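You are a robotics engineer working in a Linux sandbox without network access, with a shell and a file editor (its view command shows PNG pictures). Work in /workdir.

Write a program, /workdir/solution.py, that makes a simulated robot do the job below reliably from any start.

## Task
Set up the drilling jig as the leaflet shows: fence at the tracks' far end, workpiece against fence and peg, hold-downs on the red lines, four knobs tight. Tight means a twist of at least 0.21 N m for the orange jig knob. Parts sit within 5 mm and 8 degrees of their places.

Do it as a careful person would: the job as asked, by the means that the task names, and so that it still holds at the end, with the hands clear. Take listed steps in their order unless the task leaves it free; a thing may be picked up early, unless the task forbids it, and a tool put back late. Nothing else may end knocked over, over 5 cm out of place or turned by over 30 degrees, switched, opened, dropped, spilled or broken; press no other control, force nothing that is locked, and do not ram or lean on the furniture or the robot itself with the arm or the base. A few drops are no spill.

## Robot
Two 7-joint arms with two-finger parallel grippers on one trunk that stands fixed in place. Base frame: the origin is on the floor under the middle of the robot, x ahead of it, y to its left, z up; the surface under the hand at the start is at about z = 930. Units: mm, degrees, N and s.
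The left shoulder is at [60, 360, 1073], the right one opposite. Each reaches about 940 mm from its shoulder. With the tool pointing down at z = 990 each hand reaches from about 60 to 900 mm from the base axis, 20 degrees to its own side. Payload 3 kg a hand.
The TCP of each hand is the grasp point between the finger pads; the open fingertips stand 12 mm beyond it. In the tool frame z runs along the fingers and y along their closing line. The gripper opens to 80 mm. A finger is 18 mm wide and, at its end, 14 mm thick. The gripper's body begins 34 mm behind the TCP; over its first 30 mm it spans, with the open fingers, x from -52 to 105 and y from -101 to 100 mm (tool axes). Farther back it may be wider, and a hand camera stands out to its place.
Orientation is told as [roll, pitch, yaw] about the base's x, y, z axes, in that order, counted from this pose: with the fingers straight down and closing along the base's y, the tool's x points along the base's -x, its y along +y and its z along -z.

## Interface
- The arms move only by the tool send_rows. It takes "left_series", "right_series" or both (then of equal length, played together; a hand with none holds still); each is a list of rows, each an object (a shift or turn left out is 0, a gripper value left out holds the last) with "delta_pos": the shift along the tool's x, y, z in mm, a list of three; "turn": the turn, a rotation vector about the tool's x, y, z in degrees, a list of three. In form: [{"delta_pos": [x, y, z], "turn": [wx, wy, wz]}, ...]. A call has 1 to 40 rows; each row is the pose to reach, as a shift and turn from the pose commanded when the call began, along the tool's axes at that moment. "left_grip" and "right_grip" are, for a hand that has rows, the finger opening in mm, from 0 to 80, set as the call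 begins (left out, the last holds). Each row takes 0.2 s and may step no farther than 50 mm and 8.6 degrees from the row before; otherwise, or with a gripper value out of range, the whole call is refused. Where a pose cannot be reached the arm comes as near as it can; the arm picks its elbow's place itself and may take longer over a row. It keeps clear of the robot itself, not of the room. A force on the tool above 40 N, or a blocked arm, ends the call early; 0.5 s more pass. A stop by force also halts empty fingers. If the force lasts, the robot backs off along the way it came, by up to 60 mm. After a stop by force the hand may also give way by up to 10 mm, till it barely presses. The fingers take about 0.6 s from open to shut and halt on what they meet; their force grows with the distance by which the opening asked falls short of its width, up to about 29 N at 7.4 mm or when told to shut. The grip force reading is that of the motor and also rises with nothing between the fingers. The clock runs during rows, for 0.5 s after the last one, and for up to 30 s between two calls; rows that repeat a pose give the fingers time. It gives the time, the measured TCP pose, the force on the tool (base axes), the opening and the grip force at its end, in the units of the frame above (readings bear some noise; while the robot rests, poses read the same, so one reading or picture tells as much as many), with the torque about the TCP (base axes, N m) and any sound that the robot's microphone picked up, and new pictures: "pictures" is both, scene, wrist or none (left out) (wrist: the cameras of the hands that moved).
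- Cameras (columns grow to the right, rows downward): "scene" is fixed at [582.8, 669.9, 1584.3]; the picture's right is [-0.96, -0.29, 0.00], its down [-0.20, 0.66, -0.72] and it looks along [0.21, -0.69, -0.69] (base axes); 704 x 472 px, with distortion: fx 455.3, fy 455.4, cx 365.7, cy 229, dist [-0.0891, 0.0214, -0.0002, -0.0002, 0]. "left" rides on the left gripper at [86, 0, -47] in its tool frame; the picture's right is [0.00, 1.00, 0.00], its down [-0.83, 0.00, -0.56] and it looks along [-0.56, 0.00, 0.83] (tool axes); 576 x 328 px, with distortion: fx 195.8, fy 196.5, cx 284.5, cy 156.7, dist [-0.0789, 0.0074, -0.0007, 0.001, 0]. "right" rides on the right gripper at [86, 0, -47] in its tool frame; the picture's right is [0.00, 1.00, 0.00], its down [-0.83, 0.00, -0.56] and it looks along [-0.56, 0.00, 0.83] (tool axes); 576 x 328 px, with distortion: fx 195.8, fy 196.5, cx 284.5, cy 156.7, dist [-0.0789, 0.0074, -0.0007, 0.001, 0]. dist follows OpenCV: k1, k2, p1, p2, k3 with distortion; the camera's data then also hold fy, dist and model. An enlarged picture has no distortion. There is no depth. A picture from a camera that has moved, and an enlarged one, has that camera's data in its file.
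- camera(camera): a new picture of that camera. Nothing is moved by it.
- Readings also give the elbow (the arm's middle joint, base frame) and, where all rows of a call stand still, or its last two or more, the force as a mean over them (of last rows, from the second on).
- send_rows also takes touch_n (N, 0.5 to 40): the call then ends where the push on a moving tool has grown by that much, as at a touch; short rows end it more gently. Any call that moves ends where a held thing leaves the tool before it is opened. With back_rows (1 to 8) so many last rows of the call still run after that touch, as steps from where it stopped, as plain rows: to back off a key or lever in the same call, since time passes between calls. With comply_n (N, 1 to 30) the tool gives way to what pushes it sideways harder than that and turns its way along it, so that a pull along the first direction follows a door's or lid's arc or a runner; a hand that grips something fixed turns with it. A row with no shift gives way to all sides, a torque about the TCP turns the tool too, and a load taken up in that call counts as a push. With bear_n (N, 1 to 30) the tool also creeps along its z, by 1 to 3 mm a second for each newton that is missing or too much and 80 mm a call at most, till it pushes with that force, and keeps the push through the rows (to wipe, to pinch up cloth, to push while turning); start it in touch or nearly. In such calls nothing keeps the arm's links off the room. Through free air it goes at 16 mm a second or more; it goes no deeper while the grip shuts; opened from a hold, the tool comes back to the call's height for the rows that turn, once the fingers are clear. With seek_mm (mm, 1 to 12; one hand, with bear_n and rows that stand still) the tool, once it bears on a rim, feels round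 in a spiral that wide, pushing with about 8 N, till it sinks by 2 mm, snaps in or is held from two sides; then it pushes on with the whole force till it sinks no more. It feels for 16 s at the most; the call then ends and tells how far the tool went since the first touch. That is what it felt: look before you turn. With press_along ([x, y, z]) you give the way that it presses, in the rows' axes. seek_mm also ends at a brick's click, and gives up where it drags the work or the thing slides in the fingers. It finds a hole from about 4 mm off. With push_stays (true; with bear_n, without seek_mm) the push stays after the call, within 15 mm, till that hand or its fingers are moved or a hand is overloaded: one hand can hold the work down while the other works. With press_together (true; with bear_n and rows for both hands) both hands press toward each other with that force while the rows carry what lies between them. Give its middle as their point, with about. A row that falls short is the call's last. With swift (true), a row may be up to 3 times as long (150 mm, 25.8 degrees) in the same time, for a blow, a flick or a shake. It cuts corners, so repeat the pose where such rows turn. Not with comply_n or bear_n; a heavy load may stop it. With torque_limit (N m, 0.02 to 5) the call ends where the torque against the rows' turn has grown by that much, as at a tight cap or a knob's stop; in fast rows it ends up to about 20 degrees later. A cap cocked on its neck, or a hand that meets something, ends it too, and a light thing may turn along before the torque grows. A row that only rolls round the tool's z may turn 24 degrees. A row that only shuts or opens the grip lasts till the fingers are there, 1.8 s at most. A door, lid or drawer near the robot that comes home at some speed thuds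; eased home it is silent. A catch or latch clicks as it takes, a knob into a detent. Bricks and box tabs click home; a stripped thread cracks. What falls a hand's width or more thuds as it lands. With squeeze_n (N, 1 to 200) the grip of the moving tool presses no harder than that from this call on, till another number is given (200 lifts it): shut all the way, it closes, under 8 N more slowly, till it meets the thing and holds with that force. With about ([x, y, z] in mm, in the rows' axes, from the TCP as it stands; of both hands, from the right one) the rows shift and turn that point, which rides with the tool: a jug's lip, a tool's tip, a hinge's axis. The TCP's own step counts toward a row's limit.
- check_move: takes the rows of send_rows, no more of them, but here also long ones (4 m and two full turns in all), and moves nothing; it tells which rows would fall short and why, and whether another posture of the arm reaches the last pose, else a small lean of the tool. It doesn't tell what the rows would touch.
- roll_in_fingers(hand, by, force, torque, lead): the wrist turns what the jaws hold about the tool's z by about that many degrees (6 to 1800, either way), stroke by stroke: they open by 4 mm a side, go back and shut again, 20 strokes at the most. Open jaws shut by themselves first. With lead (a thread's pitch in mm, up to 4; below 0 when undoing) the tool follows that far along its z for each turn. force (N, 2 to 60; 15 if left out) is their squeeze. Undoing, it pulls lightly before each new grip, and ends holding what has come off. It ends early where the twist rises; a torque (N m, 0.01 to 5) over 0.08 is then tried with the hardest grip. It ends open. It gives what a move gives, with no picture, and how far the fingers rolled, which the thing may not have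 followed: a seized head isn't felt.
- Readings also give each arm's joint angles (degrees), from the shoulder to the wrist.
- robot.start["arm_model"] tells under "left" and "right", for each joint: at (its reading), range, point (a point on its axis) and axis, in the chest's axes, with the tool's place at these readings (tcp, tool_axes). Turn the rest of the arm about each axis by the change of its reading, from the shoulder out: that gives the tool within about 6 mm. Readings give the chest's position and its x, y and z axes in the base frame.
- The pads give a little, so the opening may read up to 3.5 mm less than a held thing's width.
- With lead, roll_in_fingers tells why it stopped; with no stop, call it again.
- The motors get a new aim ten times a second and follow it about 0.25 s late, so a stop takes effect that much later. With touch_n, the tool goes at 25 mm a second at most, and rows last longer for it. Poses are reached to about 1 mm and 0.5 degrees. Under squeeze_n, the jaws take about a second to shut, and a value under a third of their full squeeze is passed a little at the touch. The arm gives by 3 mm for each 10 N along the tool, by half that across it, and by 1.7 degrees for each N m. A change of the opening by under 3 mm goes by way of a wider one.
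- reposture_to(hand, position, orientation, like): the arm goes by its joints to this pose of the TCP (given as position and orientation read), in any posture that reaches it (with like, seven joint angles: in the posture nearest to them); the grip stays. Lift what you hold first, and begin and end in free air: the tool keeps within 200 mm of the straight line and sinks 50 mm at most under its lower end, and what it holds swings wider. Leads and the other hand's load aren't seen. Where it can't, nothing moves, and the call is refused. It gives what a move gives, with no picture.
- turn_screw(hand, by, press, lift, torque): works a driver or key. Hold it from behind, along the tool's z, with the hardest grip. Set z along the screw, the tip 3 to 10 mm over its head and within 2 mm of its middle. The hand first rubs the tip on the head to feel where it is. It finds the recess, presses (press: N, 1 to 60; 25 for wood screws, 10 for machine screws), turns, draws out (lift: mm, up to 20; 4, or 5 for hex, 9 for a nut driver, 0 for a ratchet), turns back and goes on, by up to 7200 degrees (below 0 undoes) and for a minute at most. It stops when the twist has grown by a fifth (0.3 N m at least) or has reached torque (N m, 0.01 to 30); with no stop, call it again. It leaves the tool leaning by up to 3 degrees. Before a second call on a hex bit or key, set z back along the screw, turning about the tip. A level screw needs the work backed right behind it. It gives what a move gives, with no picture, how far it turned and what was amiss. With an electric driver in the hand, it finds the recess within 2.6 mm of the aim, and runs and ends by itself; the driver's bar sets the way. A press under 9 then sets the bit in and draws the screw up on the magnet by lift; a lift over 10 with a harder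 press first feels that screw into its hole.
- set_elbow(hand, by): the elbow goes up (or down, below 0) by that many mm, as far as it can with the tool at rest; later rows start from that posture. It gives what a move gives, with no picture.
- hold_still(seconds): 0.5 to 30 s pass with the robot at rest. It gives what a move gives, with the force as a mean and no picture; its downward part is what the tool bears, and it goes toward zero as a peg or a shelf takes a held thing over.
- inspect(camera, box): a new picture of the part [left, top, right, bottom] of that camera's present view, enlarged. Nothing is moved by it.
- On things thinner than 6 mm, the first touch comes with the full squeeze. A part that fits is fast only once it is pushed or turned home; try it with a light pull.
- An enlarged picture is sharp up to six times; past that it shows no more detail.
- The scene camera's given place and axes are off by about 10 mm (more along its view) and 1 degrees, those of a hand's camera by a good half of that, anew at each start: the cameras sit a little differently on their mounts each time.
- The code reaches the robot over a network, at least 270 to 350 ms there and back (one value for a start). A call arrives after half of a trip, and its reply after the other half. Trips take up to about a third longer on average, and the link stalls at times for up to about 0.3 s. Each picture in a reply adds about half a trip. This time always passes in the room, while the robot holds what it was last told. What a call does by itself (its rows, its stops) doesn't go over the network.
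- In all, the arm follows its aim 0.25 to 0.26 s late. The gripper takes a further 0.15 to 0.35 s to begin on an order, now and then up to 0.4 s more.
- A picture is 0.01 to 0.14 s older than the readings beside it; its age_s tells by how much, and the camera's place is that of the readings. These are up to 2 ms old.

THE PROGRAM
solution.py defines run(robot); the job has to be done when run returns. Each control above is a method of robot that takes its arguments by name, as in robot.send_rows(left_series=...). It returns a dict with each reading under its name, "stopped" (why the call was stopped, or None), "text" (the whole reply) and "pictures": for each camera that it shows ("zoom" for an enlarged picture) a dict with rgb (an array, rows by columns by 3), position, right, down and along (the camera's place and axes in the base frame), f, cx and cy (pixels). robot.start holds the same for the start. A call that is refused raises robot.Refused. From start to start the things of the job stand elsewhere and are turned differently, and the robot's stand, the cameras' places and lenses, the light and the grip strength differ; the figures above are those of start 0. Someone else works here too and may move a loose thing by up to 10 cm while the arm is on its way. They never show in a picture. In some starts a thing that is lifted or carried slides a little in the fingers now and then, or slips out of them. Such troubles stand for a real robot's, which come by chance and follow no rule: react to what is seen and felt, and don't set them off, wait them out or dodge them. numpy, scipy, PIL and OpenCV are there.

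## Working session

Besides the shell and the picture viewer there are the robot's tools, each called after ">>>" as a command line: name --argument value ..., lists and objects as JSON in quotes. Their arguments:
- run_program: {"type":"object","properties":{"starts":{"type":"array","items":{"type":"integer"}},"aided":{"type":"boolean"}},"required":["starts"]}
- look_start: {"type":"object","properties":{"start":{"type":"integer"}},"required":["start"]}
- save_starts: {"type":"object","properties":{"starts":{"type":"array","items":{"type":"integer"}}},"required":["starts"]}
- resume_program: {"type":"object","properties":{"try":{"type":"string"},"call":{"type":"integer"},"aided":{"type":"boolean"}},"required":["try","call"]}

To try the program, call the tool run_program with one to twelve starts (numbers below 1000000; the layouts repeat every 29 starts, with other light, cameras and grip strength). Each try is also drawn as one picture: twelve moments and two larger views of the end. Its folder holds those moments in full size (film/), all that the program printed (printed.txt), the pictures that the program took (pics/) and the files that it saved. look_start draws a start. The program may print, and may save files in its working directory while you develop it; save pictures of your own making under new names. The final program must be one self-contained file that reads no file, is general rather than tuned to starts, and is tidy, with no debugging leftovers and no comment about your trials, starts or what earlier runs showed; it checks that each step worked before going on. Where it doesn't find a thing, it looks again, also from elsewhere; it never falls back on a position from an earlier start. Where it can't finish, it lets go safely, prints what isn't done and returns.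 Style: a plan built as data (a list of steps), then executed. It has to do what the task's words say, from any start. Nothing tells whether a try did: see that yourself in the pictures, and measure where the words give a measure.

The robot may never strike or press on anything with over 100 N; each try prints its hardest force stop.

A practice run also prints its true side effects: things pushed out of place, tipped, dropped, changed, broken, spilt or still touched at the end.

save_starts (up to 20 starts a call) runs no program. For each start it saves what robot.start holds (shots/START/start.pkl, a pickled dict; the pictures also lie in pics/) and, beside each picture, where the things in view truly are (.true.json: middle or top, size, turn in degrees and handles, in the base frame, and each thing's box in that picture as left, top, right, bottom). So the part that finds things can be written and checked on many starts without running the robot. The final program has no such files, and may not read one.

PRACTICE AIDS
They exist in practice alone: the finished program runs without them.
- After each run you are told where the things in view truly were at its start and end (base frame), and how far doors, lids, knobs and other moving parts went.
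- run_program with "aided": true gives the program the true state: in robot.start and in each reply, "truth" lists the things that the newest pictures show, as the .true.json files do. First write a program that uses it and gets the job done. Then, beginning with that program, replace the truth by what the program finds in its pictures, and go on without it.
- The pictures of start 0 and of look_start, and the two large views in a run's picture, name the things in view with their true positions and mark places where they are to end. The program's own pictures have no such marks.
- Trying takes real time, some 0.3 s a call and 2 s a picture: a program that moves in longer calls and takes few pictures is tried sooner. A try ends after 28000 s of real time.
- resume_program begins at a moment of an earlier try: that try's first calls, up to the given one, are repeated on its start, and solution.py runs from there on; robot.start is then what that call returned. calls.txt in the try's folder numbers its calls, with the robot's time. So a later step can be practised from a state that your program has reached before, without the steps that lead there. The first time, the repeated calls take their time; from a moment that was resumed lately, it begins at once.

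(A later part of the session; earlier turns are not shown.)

```bash
cd /workdir; cat src/i_jobs.py src/j_run.py
```

```text
# ---------------------------------------------------------------- the jobs

class Job:
    """How one kind of part goes into the jig: where to, how it is seated, and what finishes it."""
    rise = 0    # how high over its seat the part comes in
    touch = 4   # the push at which lowering stops

    def __init__(self, cell, step):
        self.cell, self.step = cell, step

    @property
    def thing(self):
        return self.cell.fitted[self.step.name]

    @property
    def target(self):
        return self.cell.table @ shift(self.step.place) @ turn(self.step.yaw * Z)

    @property
    def way(self):
        """The direction of the tracks."""
        return self.cell.table[:3, 0]

    @property
    def error(self):
        """How far the part's foot is from its place, in the table's axes."""
        return place_of(inverse(self.cell.table) @ self.thing.pose) - self.step.place

    def do(self):
        if self.step.name not in self.cell.fitted:
            self.aim()
            self.bring_in(*self.choose())
        self.finish()

    def aim(self):
        """Measure what the part goes onto."""
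        for name in self.step.over:
            self.cell.measure(self.cell.fitted[name])
        if not self.step.over:
            self.cell.refit_table(self.cell.view_of(place_of(self.goals()[0]) * (1, 1, 0) + self.cell.table[2, 3] * Z, 200))

    def choose(self):
        """The loose part to bring in and the first move for it: one that is in the way, else the easiest."""
        def rank(thing):
            direct = moves(self.cell, thing, self.seats, 0)
            return not self.cell.in_the_way(thing), direct[0].cost if direct else np.inf

        for thing in sorted(self.cell.loose(self.step.kind), key=rank):
            for move in moves(self.cell, thing, self.seats, 3)[:1]:
                return thing, move
        for thing in self.cell.loose(self.step.kind):
            if self.cell.relocate(thing) and make_room(self.cell, thing) and self.cell.relocate(thing):
                for move in moves(self.cell, thing, self.seats, 3)[:1]:
                    return thing, move
        raise Trouble(f'there is no {self.step.kind} that can be taken')

    def bring_in(self, thing, move):
        """Take a part and seat it in the jig, with new grips on the way where needed."""
        cell = self.cell
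        for _ in range(6):
            if not cell.relocate(thing, move.hand, move.start @ move.grip):
                raise Trouble(f'the {thing.kind} is no longer where it lay')
            move = first_possible(moves(cell, thing, self.seats, 3))
            pick(cell, thing, move)
            if not comes_up(move.hand):
                release(move.hand)
                if np.linalg.norm((place_of(thing.pose) - place_of(self.target))[:2]) > 6:
                    raise Trouble(f'the {thing.kind} does not come up')
                return self.adopt(thing)
            if move.final:
                return self.put_in(thing, move)
            set_down(cell, move.hand, move.goal)
            move = next(iter(moves(cell, thing, self.seats, 3)), move)
        raise Trouble(f'the {thing.kind} does not come to lie as needed')

    def put_in(self, thing, move):
        """Seat the load and let go. If it slips out right there, it may have fallen into place."""
        hand = move.hand
        try:
            self.seat(hand, move.goal)
        except Trouble:
            if hand.gap > 3 or np.linalg.norm(place_of(hand.at @ hand.held) - place_of(move.goal)) > self.rise + 30:
                raise
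        release(hand)
        self.adopt(thing)

    def adopt(self, thing):
        """Count a thing as in the jig, where it stands upright and at its place's height."""
        x, y, z = place_of(thing.pose)
        thing.pose = shift(x, y, self.seat_height(z)) @ turn(heading(thing.pose[:, 0]) * Z)
        self.cell.fitted[self.step.name] = thing

    def seat_height(self, felt):
        return self.target[2, 3]

    def check(self):
        if not self.cell.measure(self.thing):
            self.cell.forget(self.thing)
            raise Trouble('it is not where it was put')

    def over_bolts(self):
        """The target, moved to where its bolts really stand."""
        tips = np.array([place_of(self.cell.fitted[name].pose) for name in self.step.over])
        yaw = (heading(tips[-1] - tips[0]) - heading(self.target[:, 1]) + 90) % 180 - 90 if len(tips) > 1 else 0
        return shift((tips.mean(0) - place_of(self.target)) * (1, 1, 0)) @ self.target @ turn(yaw * Z)

    def goals(self):
        return [self.over_bolts() @ turn(yaw * Z) for yaw in (0, 180)]

    def efforts(self, ground, poses):
        return handling(self.step.kind).efforts(self.cell.hands.values(), ground, poses, self.rise)

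    def seats(self, ground):
        return self.goals(), self.efforts(ground, self.goals())

    def seat(self, hand, goal):
        """Slip the part over its bolts, and take them along the tracks if they stand off their places."""
        slip_over(self.cell, hand, goal, self.rise, self.touch)
        ahead = (place_of(self.target) - place_of(hand.at @ hand.held)) @ self.way
        if self.step.over and abs(ahead) > 1.5:
            hand.slide(shift(ahead * self.way) @ hand.aim, .5, touch_n=4)

    def finish(self):
        self.check()
        askew = (heading(self.thing.pose[:, 0]) - heading(self.target[:, 0]) + 90) % 180 - 90
        if np.linalg.norm(self.error[:2]) > 3.5 or (abs(askew) > 5 and self.step.over):
            self.cell.fitted.pop(self.step.name)
            raise Trouble('it sits off its place')


class PegJob(Job):
    rise, touch = PEG_DEPTH + 3, 6

    def goals(self):
        ends = np.eye(4), turn(180 * X, about=KINDS['peg'].shape.middle)
        return [self.target @ turn(yaw * Z) @ end for yaw in range(0, 360, 30) for end in ends]


class BoltJob(Job):
    """The head is fed into the track's open end, let go, and pushed along."""
    rise = 10
    OUTSIDE, INSIDE = TRACK_ENTRY - BOLT_HEAD - 5, -90

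    def goals(self):
        entry = self.cell.table @ shift(self.OUTSIDE, self.step.place[1], TRACK_FLOOR + 2.5)
        return [entry @ turn(yaw * Z) for yaw in (0, 180)]

    def seats(self, ground):
        goals = self.goals()
        inside = [shift((self.INSIDE - self.OUTSIDE) * self.way - 2.5 * Z) @ goal for goal in goals]
        blocked = ground.above(apply(goals[0], KINDS['bolt'].shape.corners), 2).min() < 1
        return goals, np.maximum(self.efforts(ground, goals), self.efforts(ground, inside)) + (np.inf if blocked else 0)

    def seat(self, hand, goal):
        for nudge in (0, 0, 1.2, -1.2, 2.4, -2.4):
            line_up(self.cell, hand, shift(nudge * np.cross(Z, self.way)) @ goal)
            outside = hand.aim
            hand.slide(shift((self.INSIDE - self.OUTSIDE) * self.way) @ outside, 1.5, touch_n=6)
            if (place_of(hand.at) - place_of(outside)) @ self.way > 2 * BOLT_HEAD + 3:
                lower(hand, 2.5, 2)
                return
            hand.slide(outside, 3)
        raise Trouble('the bolt does not enter the track')

    def check(self):
        """Measure the bolt; if it isn't where it should be, look along the whole track."""
        if self.cell.measure(self.thing):
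            return
        for x in range(-90, int(self.step.place[0]) + 30, 60):
            self.thing.pose = self.cell.table @ shift(x, *self.step.place[1:])
            if self.cell.measure(self.thing, 33):
                return
        self.cell.forget(self.thing)
        raise Trouble('it is not in the track')

    def finish(self):
        for _ in range(5):
            self.check()
            ahead = -self.error[0]
            if abs(ahead) < 1.5:
                return
            way = np.sign(ahead) * self.way
            point = place_of(self.thing.pose) - 3.9 * way - TRACK_FLOOR * Z
            if not push(self.cell, self.thing, point, way, abs(ahead), self.step.place[0] == FAR_END, (0, 180)):
                break
        raise Trouble('the bolt does not slide to its place')


class FenceJob(Job):
    rise, touch = BOLT_LENGTH + TRACK_FLOOR + 4, 2.5


class WorkJob(Job):
    """Set down with room for the fingers, then pushed against the fence and the peg."""
    rise = 4
    HALF = np.array([28, 65])

    def goals(self):
        return [self.target @ shift(-34, -3, 0) @ turn(yaw * Z) for yaw in (0, 180)]

    def finish(self):
        way, aside = self.target[:3, :2].T
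        for _ in range(6):
            self.check()
            corners = apply(inverse(self.target) @ self.thing.pose, self.thing.shape.corners)
            fence = apply(inverse(self.target), place_of(self.cell.fitted[self.step.against].pose)[None])[0, 0] - 25
            (x, y, _), low = corners.mean(0), corners.min(0)
            to_fence, to_peg = fence - self.HALF[0] - x, -self.HALF[1] - low[1]
            if to_peg < -1.5:
                point, direction, travel = (x, y + self.HALF[1], 0), -aside, 3 - to_peg
            elif fence - 2 * self.HALF[0] - low[0] > 1.2:
                point, direction, travel = (x - self.HALF[0], y, 0), way, to_fence
            elif to_peg > .8:
                point, direction, travel = (x + 6, low[1], 0), aside, to_peg
            else:
                return
            if not push(self.cell, self.thing, apply(self.target, np.array([point]))[0], direction, travel, to_peg >= -1.5):
                break
        raise Trouble('the workpiece does not lie against fence and peg')


class HoldDownJob(Job):
    rise = BOLT_LENGTH + TRACK_FLOOR - 20 + 4

    def goals(self):
        return [self.over_bolts()]


class KnobJob(Job):
    """Started on its bolt by the hand that brings it, then turned down stroke by stroke."""
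    rise = 10
    WIDTH, TIGHT = 30.8, .32        # TIGHT leaves a margin over the twist asked for
    STROKES = {240: 0, 180: 1, 120: 3, 60: 9}    # degrees, and what the slower turning costs

    def goals(self):
        return [self.over_bolts() @ turn(-yaw * Z) for yaw in range(0, 360, 15)]

    def turning(self, efforts, stroke):
        """The efforts of turning clockwise by stroke degrees from each goal."""
        return np.max([np.roll(efforts, -k, 0) for k in range(stroke // 15 + 1)], 0)

    def seats(self, ground):
        return self.goals(), self.turning(self.efforts(ground, self.goals()), 90)

    def seat_height(self, felt):
        return max(felt, self.target[2, 3])

    def wind(self, hand, axis, degrees, step, lead=PITCH, **options):
        """Turn the hand clockwise round an upright axis, sinking with the thread."""
        angles = np.linspace(0, degrees, int(np.ceil(abs(degrees) / step)) + 1)
        poses = [shift(-lead * angle / 360 * Z) @ turn(-angle * Z, axis) @ hand.aim for angle in angles]
        return hand.follow(poses, swift=step > 8, **options)

    def seat(self, hand, goal):
        """Set the knob on the bolt's tip, turn it, and pull to feel that the thread has taken."""
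        for nudge in NUDGES:
            line_up(self.cell, hand, shift(self.rise * Z) @ goal, nudge)
            lower(hand, 4, 2.5)
            self.wind(hand, place_of(hand.at @ hand.held), 90, 8)
            low = hand.aim
            if not comes_up(hand, 3.5):
                hand.slide(low, 2)
                return
        raise Trouble('the knob does not take on the thread')

    def best_stroke(self):
        """The hand, its pose at a stroke's start, and the stroke's length."""
        grips, hands = handling('knob'), list(self.cell.hands.values())
        poses = [self.thing.pose @ turn(-yaw * Z) for yaw in range(0, 360, 15)]
        efforts = grips.efforts(hands, self.cell.ground(self.thing), [shift(-6 * Z) @ pose for pose in poses], 12)
        efforts += np.where(grips.final, grips.costs, np.inf)
        costs = np.array([self.turning(efforts, stroke + 15)[0] + cost for stroke, cost in self.STROKES.items()])
        if not np.isfinite(costs.min()):
            raise Trouble('there is no room to turn the knob')
        stroke, hand, grip = np.unravel_index(costs.argmin(), costs.shape)
        return hands[hand], self.thing.pose @ grips.tools[grip], list(self.STROKES)[stroke]

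    def finish(self):
        self.check()
        knob, seat = self.thing, self.target[2, 3]
        knob.pose = shift(np.clip(-self.error[0], -.8, .8) * self.way) @ knob.pose
        hand, tool, stroke = self.best_stroke()
        self.cell.go(hand, hand.within_reach(shift(HOVER * Z) @ tool), self.WIDTH + PLAY)
        close_on(hand, tool, self.WIDTH)
        try:
            self.turn_down(hand, stroke)
            self.tighten(hand)
        finally:
            hand.set_fingers(self.WIDTH + PLAY)
        knob.pose = shift((seat - knob.pose[2, 3]) * Z) @ knob.pose

    def turn_down(self, hand, stroke):
        """Turn till the knob resists, which it must do at its seat and not before."""
        knob = self.thing
        for _ in range(2700 // stroke):
            height = knob.pose[2, 3] - self.target[2, 3]
            lead = PITCH * (height > 0)
            if self.wind(hand, place_of(knob.pose), stroke, 17, lead, gap=0, torque_limit=.15):
                if height > 3:
                    raise Trouble('the knob is stiff before it is down')
                return
            if hand.gap < self.WIDTH - 5:
                break
            knob.pose = shift(-lead * stroke / 360 * Z) @ knob.pose
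            self.wind(hand, place_of(knob.pose), -stroke, 24, 0, gap=self.WIDTH + PLAY)
        self.cell.forget(knob)
        raise Trouble('the knob is not on its thread')

    def tighten(self, hand):
        for _ in range(12):
            tight = np.mean([hand.feel_twist() for _ in range(4)]) > self.TIGHT
            self.wind(hand, place_of(self.thing.pose), 6, 3, 0)
            if tight:
                return
        raise Trouble('the knob does not get tight')


class TableJob(Job):
    """Where the fence's place is out of reach, the table is drawn nearer by its peg, and put back later."""

    def is_needed(self):
        if any(self.step.place):
            fence = FenceJob(self.cell, next(step for step in PLAN if step.kind == 'fence'))
            self.cell.table_drawn |= not np.isfinite(fence.seats(self.cell.ground())[1]).any()
        return self.cell.table_drawn

    def do(self):
        cell, peg = self.cell, self.cell.fitted[self.step.against]
        wanted = apply(cell.board[1], np.array([(*PEG_HOLE, 0)]) + self.step.place)[0]
        for _ in range(4 * self.is_needed()):
            cell.measure(peg)
            offset = (wanted - place_of(peg.pose)) * (1, 1, 0)
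            if np.linalg.norm(offset) < 3:
                return
            goal = shift(offset) @ peg.pose
            strains = np.array([[hand.strain(goal @ handling('peg').tools) for hand in cell.hands.values()]])
            move = first_possible(moves(cell, peg, lambda ground: ([goal], strains), 0))
            hand = move.hand
            pick(cell, peg, move)
            hand.load = None
            try:
                hand.slide(shift(1.02 * offset) @ hand.aim, 3, touch_n=22)
            finally:
                hand.set_fingers(move.width + PLAY)
                cell.move_table(shift((place_of(hand.at) - place_of(hand.source)) * (1, 1, 0)) @ cell.table)
            cell.find_table()


# ---------------------------------------------------------------- the plan

@dataclass
class Step:
    name: str
    job: type
    kind: str
    place: tuple        # the part's foot in the table's frame
    yaw: float = 0
    over: tuple = ()    # the bolts that it goes over
    against: str = ''


PLAN = [
    Step('stop peg', PegJob, 'peg', (*PEG_HOLE, -PEG_DEPTH)),
    Step('left fence bolt', BoltJob, 'bolt', (FAR_END, TRACK_Y, TRACK_FLOOR)),
    Step('right fence bolt', BoltJob, 'bolt', (FAR_END, -TRACK_Y, TRACK_FLOOR)),
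    Step('table within reach', TableJob, 'table', (-50, 0, 0), against='stop peg'),
    Step('fence', FenceJob, 'fence', (FAR_END, 0, 0), over=('left fence bolt', 'right fence bolt')),
    Step('right fence knob', KnobJob, 'knob', (FAR_END, -TRACK_Y, CLAMP_HEIGHT), over=('right fence bolt',)),
    Step('left fence knob', KnobJob, 'knob', (FAR_END, TRACK_Y, CLAMP_HEIGHT), over=('left fence bolt',)),
    Step('table back in its place', TableJob, 'table', (0, 0, 0), against='stop peg'),
    Step('left clamp bolt', BoltJob, 'bolt', (RED_LINE, TRACK_Y, TRACK_FLOOR)),
    Step('right clamp bolt', BoltJob, 'bolt', (RED_LINE, -TRACK_Y, TRACK_FLOOR)),
    Step('workpiece', WorkJob, 'work', (32.5, .3, 0), against='fence'),
    Step('left hold-down', HoldDownJob, 'hold', (RED_LINE, TRACK_Y, 0), -90, over=('left clamp bolt',)),
    Step('right hold-down', HoldDownJob, 'hold', (RED_LINE, -TRACK_Y, 0), 90, over=('right clamp bolt',)),
    Step('right clamp knob', KnobJob, 'knob', (RED_LINE, -TRACK_Y, CLAMP_HEIGHT), over=('right clamp bolt',)),
    Step('left clamp knob', KnobJob, 'knob', (RED_LINE, TRACK_Y, CLAMP_HEIGHT), over=('left clamp bolt',))]
ATTEMPTS = 8


def empty_hands(cell):
    for hand in cell.hands.values():
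        if hand.load and hand.gap > 3:
            try:
                put_back(cell, hand)
            except Trouble as trouble:
                print(f'putting back: {trouble}')
        if hand.load:
            hand.load.pose = shift((place_of(hand.source) + place_of(hand.at)) / 2)
            cell.forget(hand.load)
            hand.load = None


def park(cell):
    for hand in cell.hands.values():
        hand.travel(cell.ground(), hand.rest)


def recover(cell, thorough):
    """Empty the hands and look for what has gone missing; if that didn't help, start the arms and the table afresh."""
    empty_hands(cell)
    if thorough:
        park(cell)
        for hand in cell.hands.values():
            hand.straighten()
        cell.find_table()
    cell.survey([kind for kind in KINDS if cell.missing(kind)], cell.last_lost)


def persist(cell, name, action):
    """Do something till it works."""
    for attempt in range(ATTEMPTS):
        try:
            if attempt and cell.calibrated:
                recover(cell, attempt % 2 == 0)
            return action()
        except (Trouble, cell.refusal) as trouble:
            print(f'{name}: {trouble}')
    raise Trouble(f'{name} failed {ATTEMPTS} times')


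def run(robot):
    cell, undone = Cell(robot), list(PLAN)
    try:
        persist(cell, 'calibration', cell.calibrate_cameras)
        persist(cell, 'survey', cell.survey)
        while undone:
            persist(cell, undone[0].name, undone[0].job(cell, undone[0]).do)
            undone.pop(0)
    except Trouble as trouble:
        print(f'giving up: {trouble}')
    for tidy in (empty_hands, park):
        try:
            tidy(cell)
        except (Trouble, robot.Refused) as trouble:
            print(f'at the end: {trouble}')
    print('not done: ' + ', '.join(step.name for step in undone) if undone else 'the jig is set up')
```

```bash
cd /workdir; cat src/a_geometry.py src/b_parts.py
```

```text
"""Set up the drilling jig with two arms: peg, bolts, fence, workpiece, hold-downs and knobs.

Parts are found by fitting their outlines to hand-camera pictures. A planner picks hand and
grip, and sets a part down on the table for a new grip where one grip can't do the whole move.
Units are mm, degrees and N; a pose is a 4 x 4 matrix.
"""
import functools
import itertools
from dataclasses import dataclass, field

import cv2
import numpy as np
from scipy.ndimage import gaussian_filter1d, maximum_filter1d
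from scipy.spatial.transform import Rotation

X, Y, Z = np.eye(3)


class Trouble(Exception):
    """Something didn't work; the step may be tried again."""


# ---------------------------------------------------------------- poses

def shift(*offset):
    pose = np.eye(4)
    pose[:3, 3] = np.ravel(offset)
    return pose


def turn(vector, about=(0, 0, 0)):
    """Turn by a rotation vector round a point."""
    pose = np.eye(4)
    pose[:3, :3] = cv2.Rodrigues(np.radians(np.asarray(vector, float)))[0]
    pose[:3, 3] = about - pose[:3, :3] @ about
    return pose


def inverse(pose):
    return np.linalg.inv(pose)


def place_of(pose):
    return pose[..., :3, 3]


def apply(pose, points):
    return points @ np.swapaxes(pose[..., :3, :3], -1, -2) + pose[..., None, :3, 3]


def difference(a, b):
    """Shift and rotation vector from pose a to pose b, in a's axes."""
    step = inverse(a) @ b
    return np.r_[place_of(step), Rotation.from_matrix(step[:3, :3]).as_rotvec(degrees=True)]


def distance(a, b):
    """How far two poses lie apart, in mm and in degrees."""
    return np.linalg.norm(difference(a, b).reshape(2, 3), axis=1)


def unit(v):
    return v / np.maximum(np.linalg.norm(v, axis=-1, keepdims=True), 1e-9)


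def dot(a, b):
    return (a * b).sum(-1)


def wrap(angle):
    return (angle + 180) % 360 - 180


def heading(v):
    return np.degrees(np.arctan2(v[..., 1], v[..., 0]))


def lean_of(pose):
    """Angle between a pose's z and the vertical, up or down."""
    return np.degrees(np.arccos(np.clip(abs(pose[..., 2, 2]), 0, 1)))


def grid(*axes):
    return np.array(list(itertools.product(*axes)), float)


def span(half, step):
    count = int(half / step + 1e-6)
    return np.arange(-count, count + 1) * step


# ---------------------------------------------------------------- shapes

def rectangle(x0, x1, y0, y1):
    return np.array([(x0, y0), (x1, y0), (x1, y1), (x0, y1)], float)


def circle(radius, x=0, y=0, corners=24):
    """Polygon with that radius, which may be a function of the angle."""
    angle = np.arange(corners) * 2 * np.pi / corners
    radius = radius(angle) if callable(radius) else radius
    return np.c_[x + radius * np.cos(angle), y + radius * np.sin(angle)]


def sides(polygon):
    along = np.roll(polygon, -1, 0) - polygon
    return along, unit(np.c_[along[:, 1], -along[:, 0]])


class Shape:
    """A thing made of prisms along its z, as edge points and as convex blocks."""

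    def __init__(self, tone=None, pitch=3.0, bevel=0.0):
        self.tone, self.pitch, self.bevel = tone, pitch, bevel
        self.edges = np.zeros((0, 4, 3))      # point, direction and the two faces' normals
        self.smooth = np.zeros(0, bool)       # an edge only where it is the contour
        self.tones = np.zeros(0, int)
        self.blocks, self.planes = [], np.zeros((0, 14, 4))

    def line(self, a, b, first, second, smooth=False, tone=None):
        a, b = np.array(a, float), np.array(b, float)
        count = max(1, round(np.linalg.norm(b - a) / self.pitch))
        inset = self.bevel * np.add(first, second) * (1 - np.dot(first, second))
        rows = [(a - inset + (b - a) * (k + .5) / count, unit(b - a), first, second) for k in range(count)]
        self.edges = np.r_[self.edges, rows]
        self.smooth = np.r_[self.smooth, [smooth] * count]
        self.tones = np.r_[self.tones, [TONES.index(tone or self.tone)] * count]
        return self

    def ring(self, polygon, z, face, rim=1):
        """Edges round a face; with rim = 0 they lie flat in it, as round a hole."""
        for a, along, out in zip(polygon, *sides(polygon)):
            self.line((*a, z), (*(a + along), z), face, (*out, 0) if rim else face)
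        return self

    def block(self, polygon, z0, z1):
        """A convex piece that hides what lies behind it and is in the hand's way."""
        self.blocks.append(np.array([(*p, z) for z in (z0, z1) for p in polygon], float))
        polygon = polygon[::int(np.ceil(len(polygon) / 12))]
        out = sides(polygon)[1]
        planes = np.r_[np.c_[out, 0 * out[:, 0], dot(out, polygon)], [(0, 0, 1, z1), (0, 0, -1, -z0)]]
        self.planes = np.r_[self.planes, [np.resize(planes, (14, 4))]]
        return self

    def prism(self, polygon, z0, z1, cores=None, lid=True):
        self.ring(polygon, z0, -Z)
        if lid:
            self.ring(polygon, z1, Z)
        out = np.c_[sides(polygon)[1], 0 * polygon[:, 0]]
        for corner, first, second in zip(polygon, np.roll(out, 1, 0), out):
            if np.cross(first, second)[2] > 0:
                self.line((*corner, z0), (*corner, z1), first, second, first @ second > .8)
        for core in cores or [polygon]:
            self.block(core, z0, z1)
        return self

    def stripe(self, a, b, half, tone):
        """The two long edges of a coloured stripe in an upper face."""
        across = unit(np.cross(Z, np.subtract(b, a)))
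        for out in (across, -across):
            self.line(a + half * out, b + half * out, Z, out, tone=tone)
        return self

    @property
    def corners(self):
        return np.concatenate(self.blocks)

    @property
    def middle(self):
        return (self.corners.min(0) + self.corners.max(0)) / 2

    def crossed(self, origin, points, near, far):
        """Which rays from origin run through the shape between near and far mm past the points."""
        rays = unit(points - origin)
        normals, limits = self.planes[..., :3], self.planes[..., 3] - .35
        rate = np.einsum('nj,bkj->nbk', rays, normals)
        room = limits - np.einsum('nj,bkj->nbk', points, normals)
        depth = room / np.where(abs(rate) < 1e-9, 1e-9, rate)
        enter = np.where(rate < -1e-9, depth, near).max(2, initial=near)
        leave = np.where(rate < -1e-9, far, depth).min(2, initial=far)
        return (enter < leave).any(1)

    def depth(self, points):
        """How deep points lie inside; below 0 outside."""
        room = self.planes[..., 3] - np.einsum('...j,bkj->...bk', points, self.planes[..., :3])
        return room.min(-1).max(-1)


# ---------------------------------------------------------------- the jig's measures
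# The table's frame lies in the middle of its top, x along the tracks toward their far end.
# A part's frame lies in the middle of its foot, z up as it stands in the jig.

# A material's hues (red against green, green against blue) beside the table top's: from, to, width.
HUES = dict(blue=((-.22, -.38), (-.8, -1.1), .2), orange=((.47, .36), (.72, 1.1), .11), red=((.55, .08), (.8, .2), .14),
            cherry=((.28, .14), (.37, .22), .07), walnut=((.15, .03), (.22, .09), .05),
            steel=((-.075, -.125), (-.035, -.11), .035))
TONES = [None, *HUES]
BENCH, BOARD, TRACK_FLOOR = -48, -36, -10.5
TRACK_Y, TRACK_ENTRY, TRACK_END, RED_LINE = 100, -120, 97.5, 20
PEG_HOLE, PEG_DEPTH = (48, 73.3), 20
BOLT_LENGTH, BOLT_HEAD, PITCH, CLAMP_HEIGHT = 49, 12, 1.25, 32
FAR_END = TRACK_END - BOLT_HEAD


def table_shape():
    shape = Shape(pitch=6).prism(rectangle(-120, 120, -150, 150), BOARD, 0)
    shape.ring(circle(8.4, *PEG_HOLE, 12), 0, Z, rim=0)
    for y in (TRACK_Y, -TRACK_Y):
        shape.stripe((TRACK_ENTRY + 2, y, 0), (TRACK_END - 2, y, 0), 13, 'blue')
        for side in (1, -1):
            shape.stripe((RED_LINE, y + side * 15, .2), (RED_LINE, y + side * 47, .2), 1.28, 'red')
            shape.line((TRACK_END, y + side * 7, 0), (TRACK_END, y + side * 13, 0), Z, X, tone='blue')
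    return shape


def knob_shape():
    star = circle(lambda a: 15.6 - 1.75 * np.cos(6 * a), corners=72)
    cores = [star[np.add.outer([k, k + 24, k + 48], [-3, -1, 1, 3]).ravel()] for k in (6, 18)]
    shape = Shape('orange', 3, .1).prism(star, 8.5, 21.9, cores).prism(circle(10), 0, 8.5)
    return shape.ring(circle(4.7, corners=12), 21.9, Z, rim=0).ring(circle(4.4, corners=12), 0, -Z, rim=0)


def bolt_shape():
    head = np.array([(12, -6.6), (12, 6.6), (9.1, 9.5), (-9.1, 9.5), (-12, 6.6), (-12, -6.6), (-9.1, -9.5), (9.1, -9.5)])
    shape = Shape(None, 2.5, .15).prism(head, 0, 5.9).prism(circle(3.88, corners=16), 5.9, BOLT_LENGTH - 1, lid=False)
    return shape.ring(circle(3.15, corners=16), BOLT_LENGTH + .1, Z)


def hold_down_shape():
    shape = Shape('blue', 3, .1).prism(rectangle(-32, 49.8, -12, 12), 19.8, 31.7)
    shape.prism(rectangle(-32, -20.3, -12, 12), .2, 19.8)
    return shape.ring(circle(5.05, corners=12), 31.7, Z, rim=0).ring(circle(5.05, corners=12), 19.8, -Z, rim=0)


def fence_shape():
    shape = Shape('walnut', 6, .3).prism(rectangle(-25, 25, -140, 140), 0, 32)
    for y, (z, face) in itertools.product((TRACK_Y, -TRACK_Y), ((32, Z), (0, -Z))):
        shape.ring(circle(5.2, 0, y, 12), z, face, rim=0)
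    return shape


def table_markings():
    """The table's sides, tracks and red lines, which have the colours of parts."""
    shape = Shape()
    for side in (1, -1):
        shape.block(rectangle(-120, 120, side * 150 - .5, side * 150 + .5), BOARD, 0)
        shape.block(rectangle(side * 120 - .5, side * 120 + .5, -150, 150), BOARD, 0)
        shape.block(rectangle(TRACK_ENTRY, TRACK_END, side * TRACK_Y - 13, side * TRACK_Y + 13), -1, 0)
        shape.block(rectangle(RED_LINE - 1.3, RED_LINE + 1.3, side * TRACK_Y - 48, side * TRACK_Y + 48), -1, 0)
    return shape


TABLE, MARKINGS = table_shape(), table_markings()


@dataclass
class Kind:
    shape: Shape
    tone: str
    count: int
    rests: list        # (how it can lie, the yaws worth trying)
    doubt: float = .12  # how much better a leaning pose must fit than a flat one

    @property
    def size(self):
        return np.linalg.norm(np.ptp(self.shape.corners, axis=0))


def lying(vector, period, step):
    return turn(np.array(vector, float)), np.arange(0, period, step)


KINDS = dict(
    fence=Kind(fence_shape(), 'walnut', 1, [lying(0 * Z, 180, 3)]),
    work=Kind(Shape('cherry', 5, .4).prism(rectangle(-28, 28, -65, 65), 0, 20), 'cherry', 1, [lying(0 * Z, 180, 5)]),
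    hold=Kind(hold_down_shape(), 'blue', 2,
              [lying(pitch * Y, 360, 10) for pitch in (25, 12, 0, -16, -90)] +
              [lying(roll * X, 360, 10) for roll in (30, -30, 60, -60, 90, -90, 180)], .02),
    knob=Kind(knob_shape(), 'orange', 4, [lying(0 * Z, 60, 12), lying(180 * X, 60, 12), lying(90 * Y, 360, 12)]),
    peg=Kind(Shape('red', 2.5, .4).prism(circle(8), 0, 45), 'red', 1, [lying(0 * Z, 1, 1), lying(90 * Y, 180, 10)]),
    bolt=Kind(bolt_shape(), 'steel', 4, [lying(0 * Z, 180, 12), lying(98 * X, 360, 9), lying(101 * Y, 360, 9)]))


@functools.lru_cache(32)
def gripper_shape(gap):
    shape = Shape().block(rectangle(-30, 30, -101, 101), -100, -34)
    for side in (1, -1):
        for x, y0, y1, z0, z1 in ((10, 0, 15, -8, 12.5), (11, 3, 21, -21, -8), (12, 0, 28, -34, -21)):
            shape.block(rectangle(-x, x, *sorted(side * (gap / 2 + np.array([y0, y1])))), z0, z1)
    return shape
```

```bash
cd /workdir; cat src/c_vision.py src/d_room.py
```

```text
# ---------------------------------------------------------------- seeing

# Nominal place of a hand camera in its tool's frame; columns: right, down, along, position.
MOUNT = np.array([[0, -.8267, -.5627, 86], [1, 0, 0, 0], [0, -.5627, .8267, -47], [0, 0, 0, 1]])
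MOUNT[:3, :3] = Rotation.from_matrix(MOUNT[:3, :3]).as_matrix()
OPPONENTS = np.float32([[1 / 3, 1, 0], [1 / 3, -1, 1], [1 / 3, 0, -1]])     # rgb to brightness and two hues
RESTING = np.array([10, 10, .03, .03, .03, 15])                             # how far a pose may be off
LEANING = np.array([10, 10, 4, 7, 7, 15])
STRESS = np.float32([1, 2, 2])                                              # shadows change brightness, not hue


def sample(image, pixels):
    """Values at pixel places, between pixels too."""
    flat = pixels.reshape(len(pixels), -1, 2).astype(np.float32)
    values = cv2.remap(image, flat, None, cv2.INTER_LINEAR, borderMode=cv2.BORDER_REPLICATE)
    return values.reshape(pixels.shape[:-1] + image.shape[2:])


class View:
    """An undistorted hand-camera picture and where it was taken from."""

    def __init__(self, picture, hand):
        self.hand, self.tool, self.gripper = hand, hand.at, gripper_shape(hand.gap)
        self.focal, self.centre = picture['f'], np.array([picture['cx'], picture['cy']]) - .5
        self.size = np.array(picture['rgb'].shape[1::-1])
        self.light = picture['rgb'].astype(np.float32) + 12
        self.colour = np.log(self.light) @ OPPONENTS
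        self.maps = {}

    @property
    def camera(self):
        return self.tool @ self.hand.mount

    def project(self, points):
        """Pixels of points, and the mm that a pixel spans there."""
        seen = apply(inverse(self.camera), points)
        scale = np.maximum(seen[..., 2], 1) / self.focal
        return seen[..., :2] / scale[..., None] + self.centre, scale

    def rays(self, pixels):
        flat = (pixels - self.centre) / self.focal
        return np.c_[flat, np.ones(len(flat))] @ self.camera[:3, :3].T

    def on_level(self, pixels, z):
        rays, eye = self.rays(pixels), place_of(self.camera)
        return eye + rays * ((z - eye[2]) / np.minimum(rays[:, 2], -1e-3))[:, None]

    def shows(self, pixels):
        return ((pixels > 2) & (pixels < self.size - 3)).all(-1)

    def tone(self, name):
        """How much each pixel looks like that material, from 0 to 1."""
        if name not in self.maps:
            start, end, width = HUES[name]
            hue = cv2.GaussianBlur(self.colour, None, .8)[..., 1:] - self.hand.cast - np.float32(start)
            run = np.float32(end) - np.float32(start)
            off = hue - np.clip(hue @ run / (run @ run), 0, 1)[..., None] * run
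            self.maps[name] = 1 / (1 + (dot(off, off) / width ** 2) ** 2)
        return self.maps[name]

    def ridges(self, reduce):
        """Edge strength from 0 to 1 for eight directions, in the picture shrunk by reduce."""
        if reduce not in self.maps:
            small = cv2.resize(self.colour * STRESS, None, fx=1 / reduce, fy=1 / reduce, interpolation=cv2.INTER_AREA)
            small = cv2.GaussianBlur(small, None, .6)
            dx, dy = (cv2.Scharr(small, -1, *order) / 32 for order in ((1, 0), (0, 1)))
            xx, xy, yy = dot(dx, dx), dot(dx, dy), dot(dy, dy)
            strength = (xx + yy) / (xx + yy + .04 ** 2)
            layers = []
            for angle in np.arange(8) * np.pi / 8:
                c, s = np.cos(angle), np.sin(angle)
                share = (c * c * xx + 2 * c * s * xy + s * s * yy) / (xx + yy + 1e-9)
                layers.append(cv2.dilate((share ** 3 * strength).astype(np.float32), np.ones((3, 3))))
            self.maps[reduce] = np.array(layers)
        return self.maps[reduce]

    def outline(self, shape, pose, others=()):
        """The shape's visible edges: points, pixels, outward normals, mm a pixel, tone on the contour."""
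        eye = place_of(self.camera)
        local = place_of(inverse(pose) @ self.camera)
        point, along, first, second = np.moveaxis(shape.edges, 1, 0)
        faces = np.array([dot(first, local - point) > 0, dot(second, local - point) > 0])
        contour = faces[0] != faces[1]
        keep = np.flatnonzero(contour | (faces[0] & ~shape.smooth))
        keep = keep[~shape.crossed(local, point[keep], -999, -.3)]
        points = apply(pose, point[keep])
        pixels, scale = self.project(points)
        seen = self.shows(pixels)
        for other, where in [(self.gripper, self.tool), *others]:
            back = inverse(where)
            seen &= ~other.crossed(apply(back, eye[None])[0], apply(back, points), -999, -.8)
        keep, points, pixels, scale = keep[seen], points[seen], pixels[seen], scale[seen]
        ahead, aside = (self.project(points + .05 * v[keep] @ pose[:3, :3].T)[0] - pixels
                        for v in (along, second if shape is TABLE else first + second))
        normals = unit(ahead)[:, ::-1] * (1, -1)
        normals *= np.where(dot(normals, aside) < 0, -1, 1)[:, None]
        free = shape is TABLE or contour[keep] & ~shape.crossed(local, point[keep], .3, 999)
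        length = np.minimum(np.linalg.norm(ahead, axis=1) * scale / .05, 1)
        weight = length * np.where(free, 1, .5)
        return Outline(points, pixels, normals, scale, shape.tones[keep] * free, weight, seen.mean())

    def tone_step(self, tones, inner, outer):
        """How much more of their tone the inner pixels have than the outer; 1 where there is no tone."""
        step = np.ones(inner.shape[:-1], np.float32)
        for k in set(tones) - {0}:
            image, rows = self.tone(TONES[k]), tones == k
            step[rows] = np.clip(sample(image, inner[rows]) - sample(image, outer[rows]), 0, 1)
        return step

    def match(self, outline, reach):
        """For each edge point the picture's edge within reach mm: its plane, the miss in mm, its worth."""
        half = np.maximum(reach / outline.scale, 2.5)
        steps = np.linspace(-1.3, 1.3, 53)
        across = outline.normals[:, None]
        line = outline.pixels[:, None] + across * (half[:, None] * steps)[..., None]
        stride = half * (steps[1] - steps[0])
        tangent = across[..., ::-1] * (1, -1) * np.maximum(.5 / outline.scale, 1)[:, None, None]
        profile = sum(sample(self.light, line + k * tangent) for k in (-1, -.5, 0, .5, 1))
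        profile = (profile / profile.mean(1, keepdims=True)) @ OPPONENTS * STRESS
        blur = max(1.0, .8 / np.median(stride))
        slope = np.linalg.norm(gaussian_filter1d(profile, blur, axis=1, order=1), axis=2) * blur * 2.5
        apart = across * np.maximum(.7 / outline.scale, 1.5)[:, None, None]
        step = self.tone_step(outline.tones, line - apart, line + apart)
        merit = slope * (.15 + step) * np.exp(-.5 * (steps / .8) ** 2)
        peak = np.zeros(slope.shape, bool)
        peak[:, 1:-1] = (slope[:, 1:-1] >= slope[:, 2:]) & (slope[:, 1:-1] > slope[:, :-2])
        rows, best = np.arange(len(half)), np.clip((merit * peak).argmax(1), 1, len(steps) - 2)
        left, top, right = (slope[rows, best + k] for k in (-1, 0, 1))
        fine = np.clip((left - right) / np.minimum(2 * (left - 2 * top + right), -1e-9), -1, 1)
        found = line[rows, best] + outline.normals * (fine * stride)[:, None]
        planes = unit(np.cross(self.rays(found), self.rays(found + tangent[:, 0])))
        worth = top ** 2 / (top ** 2 + .08 ** 2) * (.3 + .7 * step[rows, best]) * peak[rows, best]
        return planes, dot(planes, outline.points - place_of(self.camera)), worth


@dataclass
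class Outline:
    points: np.ndarray
    pixels: np.ndarray
    normals: np.ndarray
    scale: np.ndarray
    tones: np.ndarray
    weight: np.ndarray
    share: float    # how much of it is neither hidden by other things nor out of the picture


def pulls(view, shape, pose, reach, others):
    """One view's edges as linear equations on a shift and turn of the shape, and how well it fits."""
    outline = view.outline(shape, pose, others)
    if len(outline.points) < 8:
        return np.zeros((0, 3)), np.zeros((0, 3)), np.zeros(0), np.zeros(0), np.zeros(2)
    planes, miss, worth = view.match(outline, reach)
    blur = np.hypot(.12, .4 * outline.scale)
    weight = outline.weight * worth / (1 + (miss / np.maximum(reach / 2.5, blur)) ** 2) ** 2
    weight *= 25 / max(outline.weight.sum(), 25) / np.hypot(blur, reach / 6) ** 2
    agree = outline.weight * worth * np.exp(-.5 * (miss / (2.2 * blur)) ** 2)
    return outline.points, planes, miss, weight, np.array([agree.sum(), outline.weight.sum()])


def slopes(points, planes, frame):
    """How the misses grow as the points shift and turn in a frame's axes."""
    turned = np.radians(np.cross(points - place_of(frame), planes))
    return np.c_[planes @ frame[:3, :3], turned @ frame[:3, :3]]


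def moved(frame, step):
    return frame @ shift(step[:3]) @ turn(step[3:])


def fit(views, shape, pose, spread, reaches, others=(), frame=None):
    """Fit a shape's pose to the views; gives the pose and its score from 0 to 1.

    spread holds how far it is likely to be off, along and about the axes of frame.
    """
    frame = shift(apply(pose, shape.corners).mean(0)) if frame is None else frame
    held, total, stiffness = inverse(frame) @ pose, np.zeros(6), np.diag(1 / np.square(spread))
    for reach in reaches:
        normal, pull, score = stiffness.copy(), stiffness @ total, np.array([0, 1e-9])
        for view in views:
            points, planes, miss, weight, agree = pulls(view, shape, frame @ held, reach, others)
            rows = slopes(points, planes, frame)
            normal += rows.T @ (rows * weight[:, None])
            pull += rows.T @ (miss * weight)
            score += agree
        step = -np.linalg.solve(normal, pull)
        frame, total = moved(frame, step), total + step
    return frame @ held, score[0] / score[1]


def search(view, shape, poses, offsets, step, others=()):
    """Try each pose at each offset; gives (score, pose) for each pose's best offset, best first."""
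    scale = view.project(place_of(poses[0])[None])[1][0]
    reduce = max(1, round(step / scale * .8) / 2)
    ridges, results = view.ridges(reduce), []
    for pose in poses:
        outline = view.outline(shape, pose, others)
        if len(outline.points) < 12:
            continue
        some = slice(None, None, len(outline.points) // 70 + 1)
        pixels = view.project(outline.points[some, None] + offsets)[0]
        normals, weight = outline.normals[some, None], outline.weight[some]
        layer = np.round(heading(normals) / 22.5).astype(int) % 8
        u, v = np.moveaxis(np.clip((pixels + .5) / reduce, 0, np.array(ridges.shape[:0:-1]) - 1).astype(int), 2, 0)
        apart = normals * max(step, 2) / scale
        tone = view.tone_step(outline.tones[some], pixels - apart, pixels + apart)
        scores = weight @ (ridges[layer, v, u] * (.3 + .7 * tone) * view.shows(pixels)) / (weight.sum() + 3)
        results.append((scores.max(), shift(offsets[scores.argmax()]) @ pose))
    return sorted(results, key=lambda result: -result[0])


def calibrate_roughly(views, table):
    """Shift the table and one camera's mount so that the places where its views show the table agree."""
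    rows, misses = [], []
    for view in views:
        _, pose = search(view, TABLE, [table], grid(span(27, 3), span(27, 3), span(18, 6)), 3)[0]
        pose, _ = fit([view], TABLE, pose, (10, 10, 10, 1, 1, 2), (6, 4, 3, 2, 1.2))
        rows.append(np.c_[X, Y, -view.camera[:3, :3]])
        misses.append(place_of(pose) - place_of(table))
    step = np.linalg.lstsq(np.concatenate(rows), np.concatenate(misses), rcond=None)[0]
    views[0].hand.mount = views[0].hand.mount @ shift(step[2:])
    return shift(*step[:2], 0) @ table


def calibrate(views, table, reaches):
    """Fit the level table's pose and the mounts of the cameras that saw it; gives the pose and the views' scores."""
    hands = list(dict.fromkeys(view.hand for view in views))
    spread = np.r_[50, 50, .02, .02, .02, 5, np.tile([10, 10, 15, .7, .7, .7], len(hands))]
    stiffness, total = np.diag(1 / spread ** 2), np.zeros(len(spread))
    for reach in reaches:
        normal, pull, scores = stiffness.copy(), stiffness @ total, []
        for view in views:
            points, planes, miss, weight, agree = pulls(view, TABLE, table, reach, ())
            rows, k = np.zeros((len(miss), len(spread))), 6 + 6 * hands.index(view.hand)
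            rows[:, :6], rows[:, k:k + 6] = slopes(points, planes, table), -slopes(points, planes, view.camera)
            normal += rows.T @ (rows * 4 * weight[:, None])
            pull += rows.T @ (miss * 4 * weight)
            scores.append(agree[0] / max(agree[1], 1))
        step = -np.linalg.solve(normal, pull)
        table, total = moved(table, step[:6]), total + step
        for k, hand in enumerate(hands, 1):
            hand.mount = moved(hand.mount, step[6 * k:6 * k + 6])
    return table, scores


def locate(kind, views, centre, radius, ground, others):
    """The best-fitting pose of a part that lies within radius of centre, and its score."""
    shape, step = KINDS[kind].shape, max(2.0, radius / 7)
    levels = ground.levels(centre, radius + 15)
    sight = centre - place_of(views[0].camera)

    def rest_on(pose, level):
        """The pose moved along the line of sight till it rests on the level."""
        return shift(sight / sight[2] * (level - apply(pose, shape.corners)[:, 2].min())) @ pose

    poses = [shift(centre) @ turn(Z * yaw) @ rest @ shift(-shape.middle) for rest, yaws in KINDS[kind].rests for yaw in yaws]
    poses = [rest_on(pose, np.mean(levels)) for pose in poses]
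    starts = []
    for _, pose in search(views[0], shape, poses, grid(span(radius, step), span(radius, step), [0]), step, others):
        if len(starts) < 5 and all(distance(pose, other)[1] > 22 for other in starts):
            starts.append(pose)
    fits = [lay(kind, views, rest_on(pose, level), step, ground, others) for pose in starts for level in levels]
    return max(fits, key=lambda result: result[1], default=(None, 0))


def lay(kind, views, pose, slack, ground, others):
    """Fit a lying part; it is let lean only if that fits clearly better, and it must rest on something."""
    shape, reaches = KINDS[kind].shape, np.geomspace(2 * slack, .7, 6)
    flat = fit(views, shape, pose, RESTING, reaches, others)
    free = fit(views, shape, flat[0], LEANING, np.r_[reaches, .7], others)
    inside = np.concatenate([.6 * block + .4 * block.mean(0) for block in shape.blocks])
    tone = sample(views[0].tone(KINDS[kind].tone), views[0].project(apply(flat[0], inside))[0]).mean()
    shown = min(views[0].outline(shape, flat[0], others).share / .7, 1) * min(tone / .1, 1)
    rated = [(pose, score * shown - doubt - .15 * (abs(ground.gap(shape, pose)) > 3.5))
             for (pose, score), doubt in ((flat, 0), (free, KINDS[kind].doubt))]
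    return max(rated, key=lambda result: result[1])


def blobs(view, kind, hidden, ground):
    """Middles of the patches of a kind's colour that the known shapes don't explain, largest first."""
    shape, eye = KINDS[kind].shape, place_of(view.camera)
    mask = (view.tone(KINDS[kind].tone) > .5).astype(np.uint8)
    for other, pose in hidden:
        for block in other.blocks:
            pixels = np.clip(view.project(apply(pose, block))[0], -5000, 5000)
            hull = cv2.convexHull(pixels.round().astype(np.int32))
            cv2.fillConvexPoly(mask, hull, 0)
            cv2.polylines(mask, [hull], True, 0, 4)
    mask = cv2.morphologyEx(mask, cv2.MORPH_OPEN, np.ones((2, 2), np.uint8))
    mask = cv2.morphologyEx(mask, cv2.MORPH_CLOSE, np.ones((5, 5), np.uint8))
    places, side = [], np.prod(np.sort(np.ptp(shape.corners, axis=0))[:2])
    for left, top, width, height, area in sorted(cv2.connectedComponentsWithStats(mask)[2][1:], key=lambda s: -s[4]):
        place = ground.hit(eye, view.rays(np.array([[left + width / 2, top + height / 2]]) - .5)[0], 10)
        if place is not None and .15 < area * view.project(place[None])[1][0] ** 2 / side < 25:
            places.append(place)
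    return places


# ---------------------------------------------------------------- room for the hand

def skin(block, step):
    """Points on the faces of a box."""
    low, high = block.min(0), block.max(0)
    points = grid(*(np.linspace(a, b, int(np.ceil((b - a) / step)) + 1) for a, b in zip(low, high)))
    return points[((points == low) | (points == high)).any(1)]


FINGERS = np.concatenate([skin(block, 8) for block in gripper_shape(0).blocks[1:]])
FINGER_SIDES = np.repeat([1, -1], len(FINGERS) // 2)
BODY = np.concatenate([skin(np.array(box, float), step) for box, step in (
    ([(-28, -101, -94), (28, 101, -34)], 15), ([(-52, -17, -82), (-30, 17, -46)], 17),
    ([(30, -16, -71), (97, 16, -39)], 17), ([(97, -16, -75), (111, 16, -56)], 17),
    ([(-45, -45, -207), (45, 45, -100)], 30))])


def finger_points(tools, gaps):
    return apply(tools, FINGERS) + (np.multiply.outer(gaps, FINGER_SIDES) / 2)[..., None] * tools[..., None, :3, 1]


def board_shape():
    """The parts board with its two holders, in the table's frame."""
    shape = Shape().block(rectangle(-150, 210, -375, 375), BENCH, BOARD)
    shape.block(rectangle(70, 110, 275, 315), BOARD, BOARD + 16)
    return shape.block(rectangle(50, 170, -214, -200), BOARD, BOARD + 20)


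def bounds(table):
    """Where the hand must not go: the leaflet behind the board and the bench's ends."""
    ends = Shape().block(rectangle(-300, 400, 625, 900), BENCH, 250).block(rectangle(-300, 400, -900, -625), BENCH, 250)
    leaflet = Shape().block(rectangle(0, 200, -380, 400), 0, 330)
    return [(ends, table), (leaflet, table @ shift(238, 0, BENCH) @ turn(20 * Y))]


def on_bench(point):
    return point[0] < 232 and abs(point[1]) < 615


class Ground:
    """The height of everything on the bench, in cells of 1 mm of the base frame."""
    CORNER, SIZE = np.array([300, -760]), np.array([880, 1520])

    def __init__(self, base, pieces):
        self.heights = {0: np.broadcast_to(base, self.SIZE).astype(np.float32, order='C')}
        for shape, pose in pieces:
            for block, planes in zip(shape.blocks, shape.planes):
                self.add(self.cells(apply(pose, block)), planes[:, :3] @ pose[:3, :3].T, planes[:, 3], place_of(pose))

    def cells(self, points):
        return np.clip(np.rint(points[..., :2] - self.CORNER).astype(int), 0, self.SIZE - 1)

    def add(self, cells, normals, limits, origin):
        (x0, y0), (x1, y1) = cells.min(0), cells.max(0) + 1
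        x, y = np.ogrid[x0:x1, y0:y1]
        top, bottom = np.inf, -np.inf
        for nx, ny, nz, limit in np.unique(np.c_[normals, limits + normals @ origin], axis=0):
            z = (limit - nx * (x + self.CORNER[0]) - ny * (y + self.CORNER[1])) / (nz if abs(nz) > 1e-6 else 1e-6)
            top, bottom = (np.minimum(top, z), bottom) if nz >= -1e-6 else (top, np.maximum(bottom, z))
        patch = self.heights[0][x0:x1, y0:y1]
        np.maximum(patch, top, out=patch, where=top >= bottom)

    def grown(self, reach):
        """The highest ground within reach mm of each cell; for a negative reach the lowest."""
        if reach not in self.heights:
            kernel = cv2.getStructuringElement(cv2.MORPH_RECT if reach % 2 == 0 else cv2.MORPH_CROSS, (3, 3))
            spread = cv2.dilate if reach > 0 else cv2.erode
            self.heights[reach] = spread(self.grown(reach - np.sign(reach)), kernel)
        return self.heights[reach]

    def above(self, points, reach=0):
        """How high points are over the ground within reach mm of them."""
        cells = self.cells(points)
        return points[..., 2] - self.grown(reach)[cells[..., 0], cells[..., 1]]

    def levels(self, centre, radius):
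        """The heights of the larger flat surfaces round a place."""
        near = centre + grid(span(radius, 3), span(radius, 3), [0])
        heights, counts = np.unique((near[:, 2] - self.above(near)).round(1), return_counts=True)
        return heights[counts >= min(.08 * len(near), counts.max())][:3]

    def gap(self, shape, pose):
        """How far a shape floats over the ground or, below 0, is sunk into it."""
        points = apply(pose, shape.edges[:, 0])
        return max(self.above(points, 3).min(), 0) + min(self.above(points, -3).min(), 0)

    def hit(self, eye, ray, height):
        """Where a ray from the eye first comes within that height of the ground."""
        points = eye + np.outer(np.arange(30, 700, 2), unit(ray))
        low = self.above(points, -2) < height
        return points[low.argmax()] if low.any() else None

    def crowding(self, tools, gaps):
        """What open-fingered tool poses cost for lack of room; infinite where the hand would touch."""
        costs = np.full(len(tools), np.inf)
        rough = np.flatnonzero(self.above(apply(tools, np.r_[FINGERS[::12], BODY[::12]])).min(-1) > 0)
        for rows in np.array_split(rough, len(rough) // 400 + 1):
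            fingers, body = finger_points(tools[rows], gaps[rows]), apply(tools[rows], BODY)
            fits, roomy = ((self.above(fingers, side).min(-1) > low) & (self.above(body, side + 3).min(-1) > low + 3)
                           for side, low in ((2, 1), (7, 2.2)))
            costs[rows] = np.where(roomy, 0, np.where(fits, 4, np.inf))
        return costs
```

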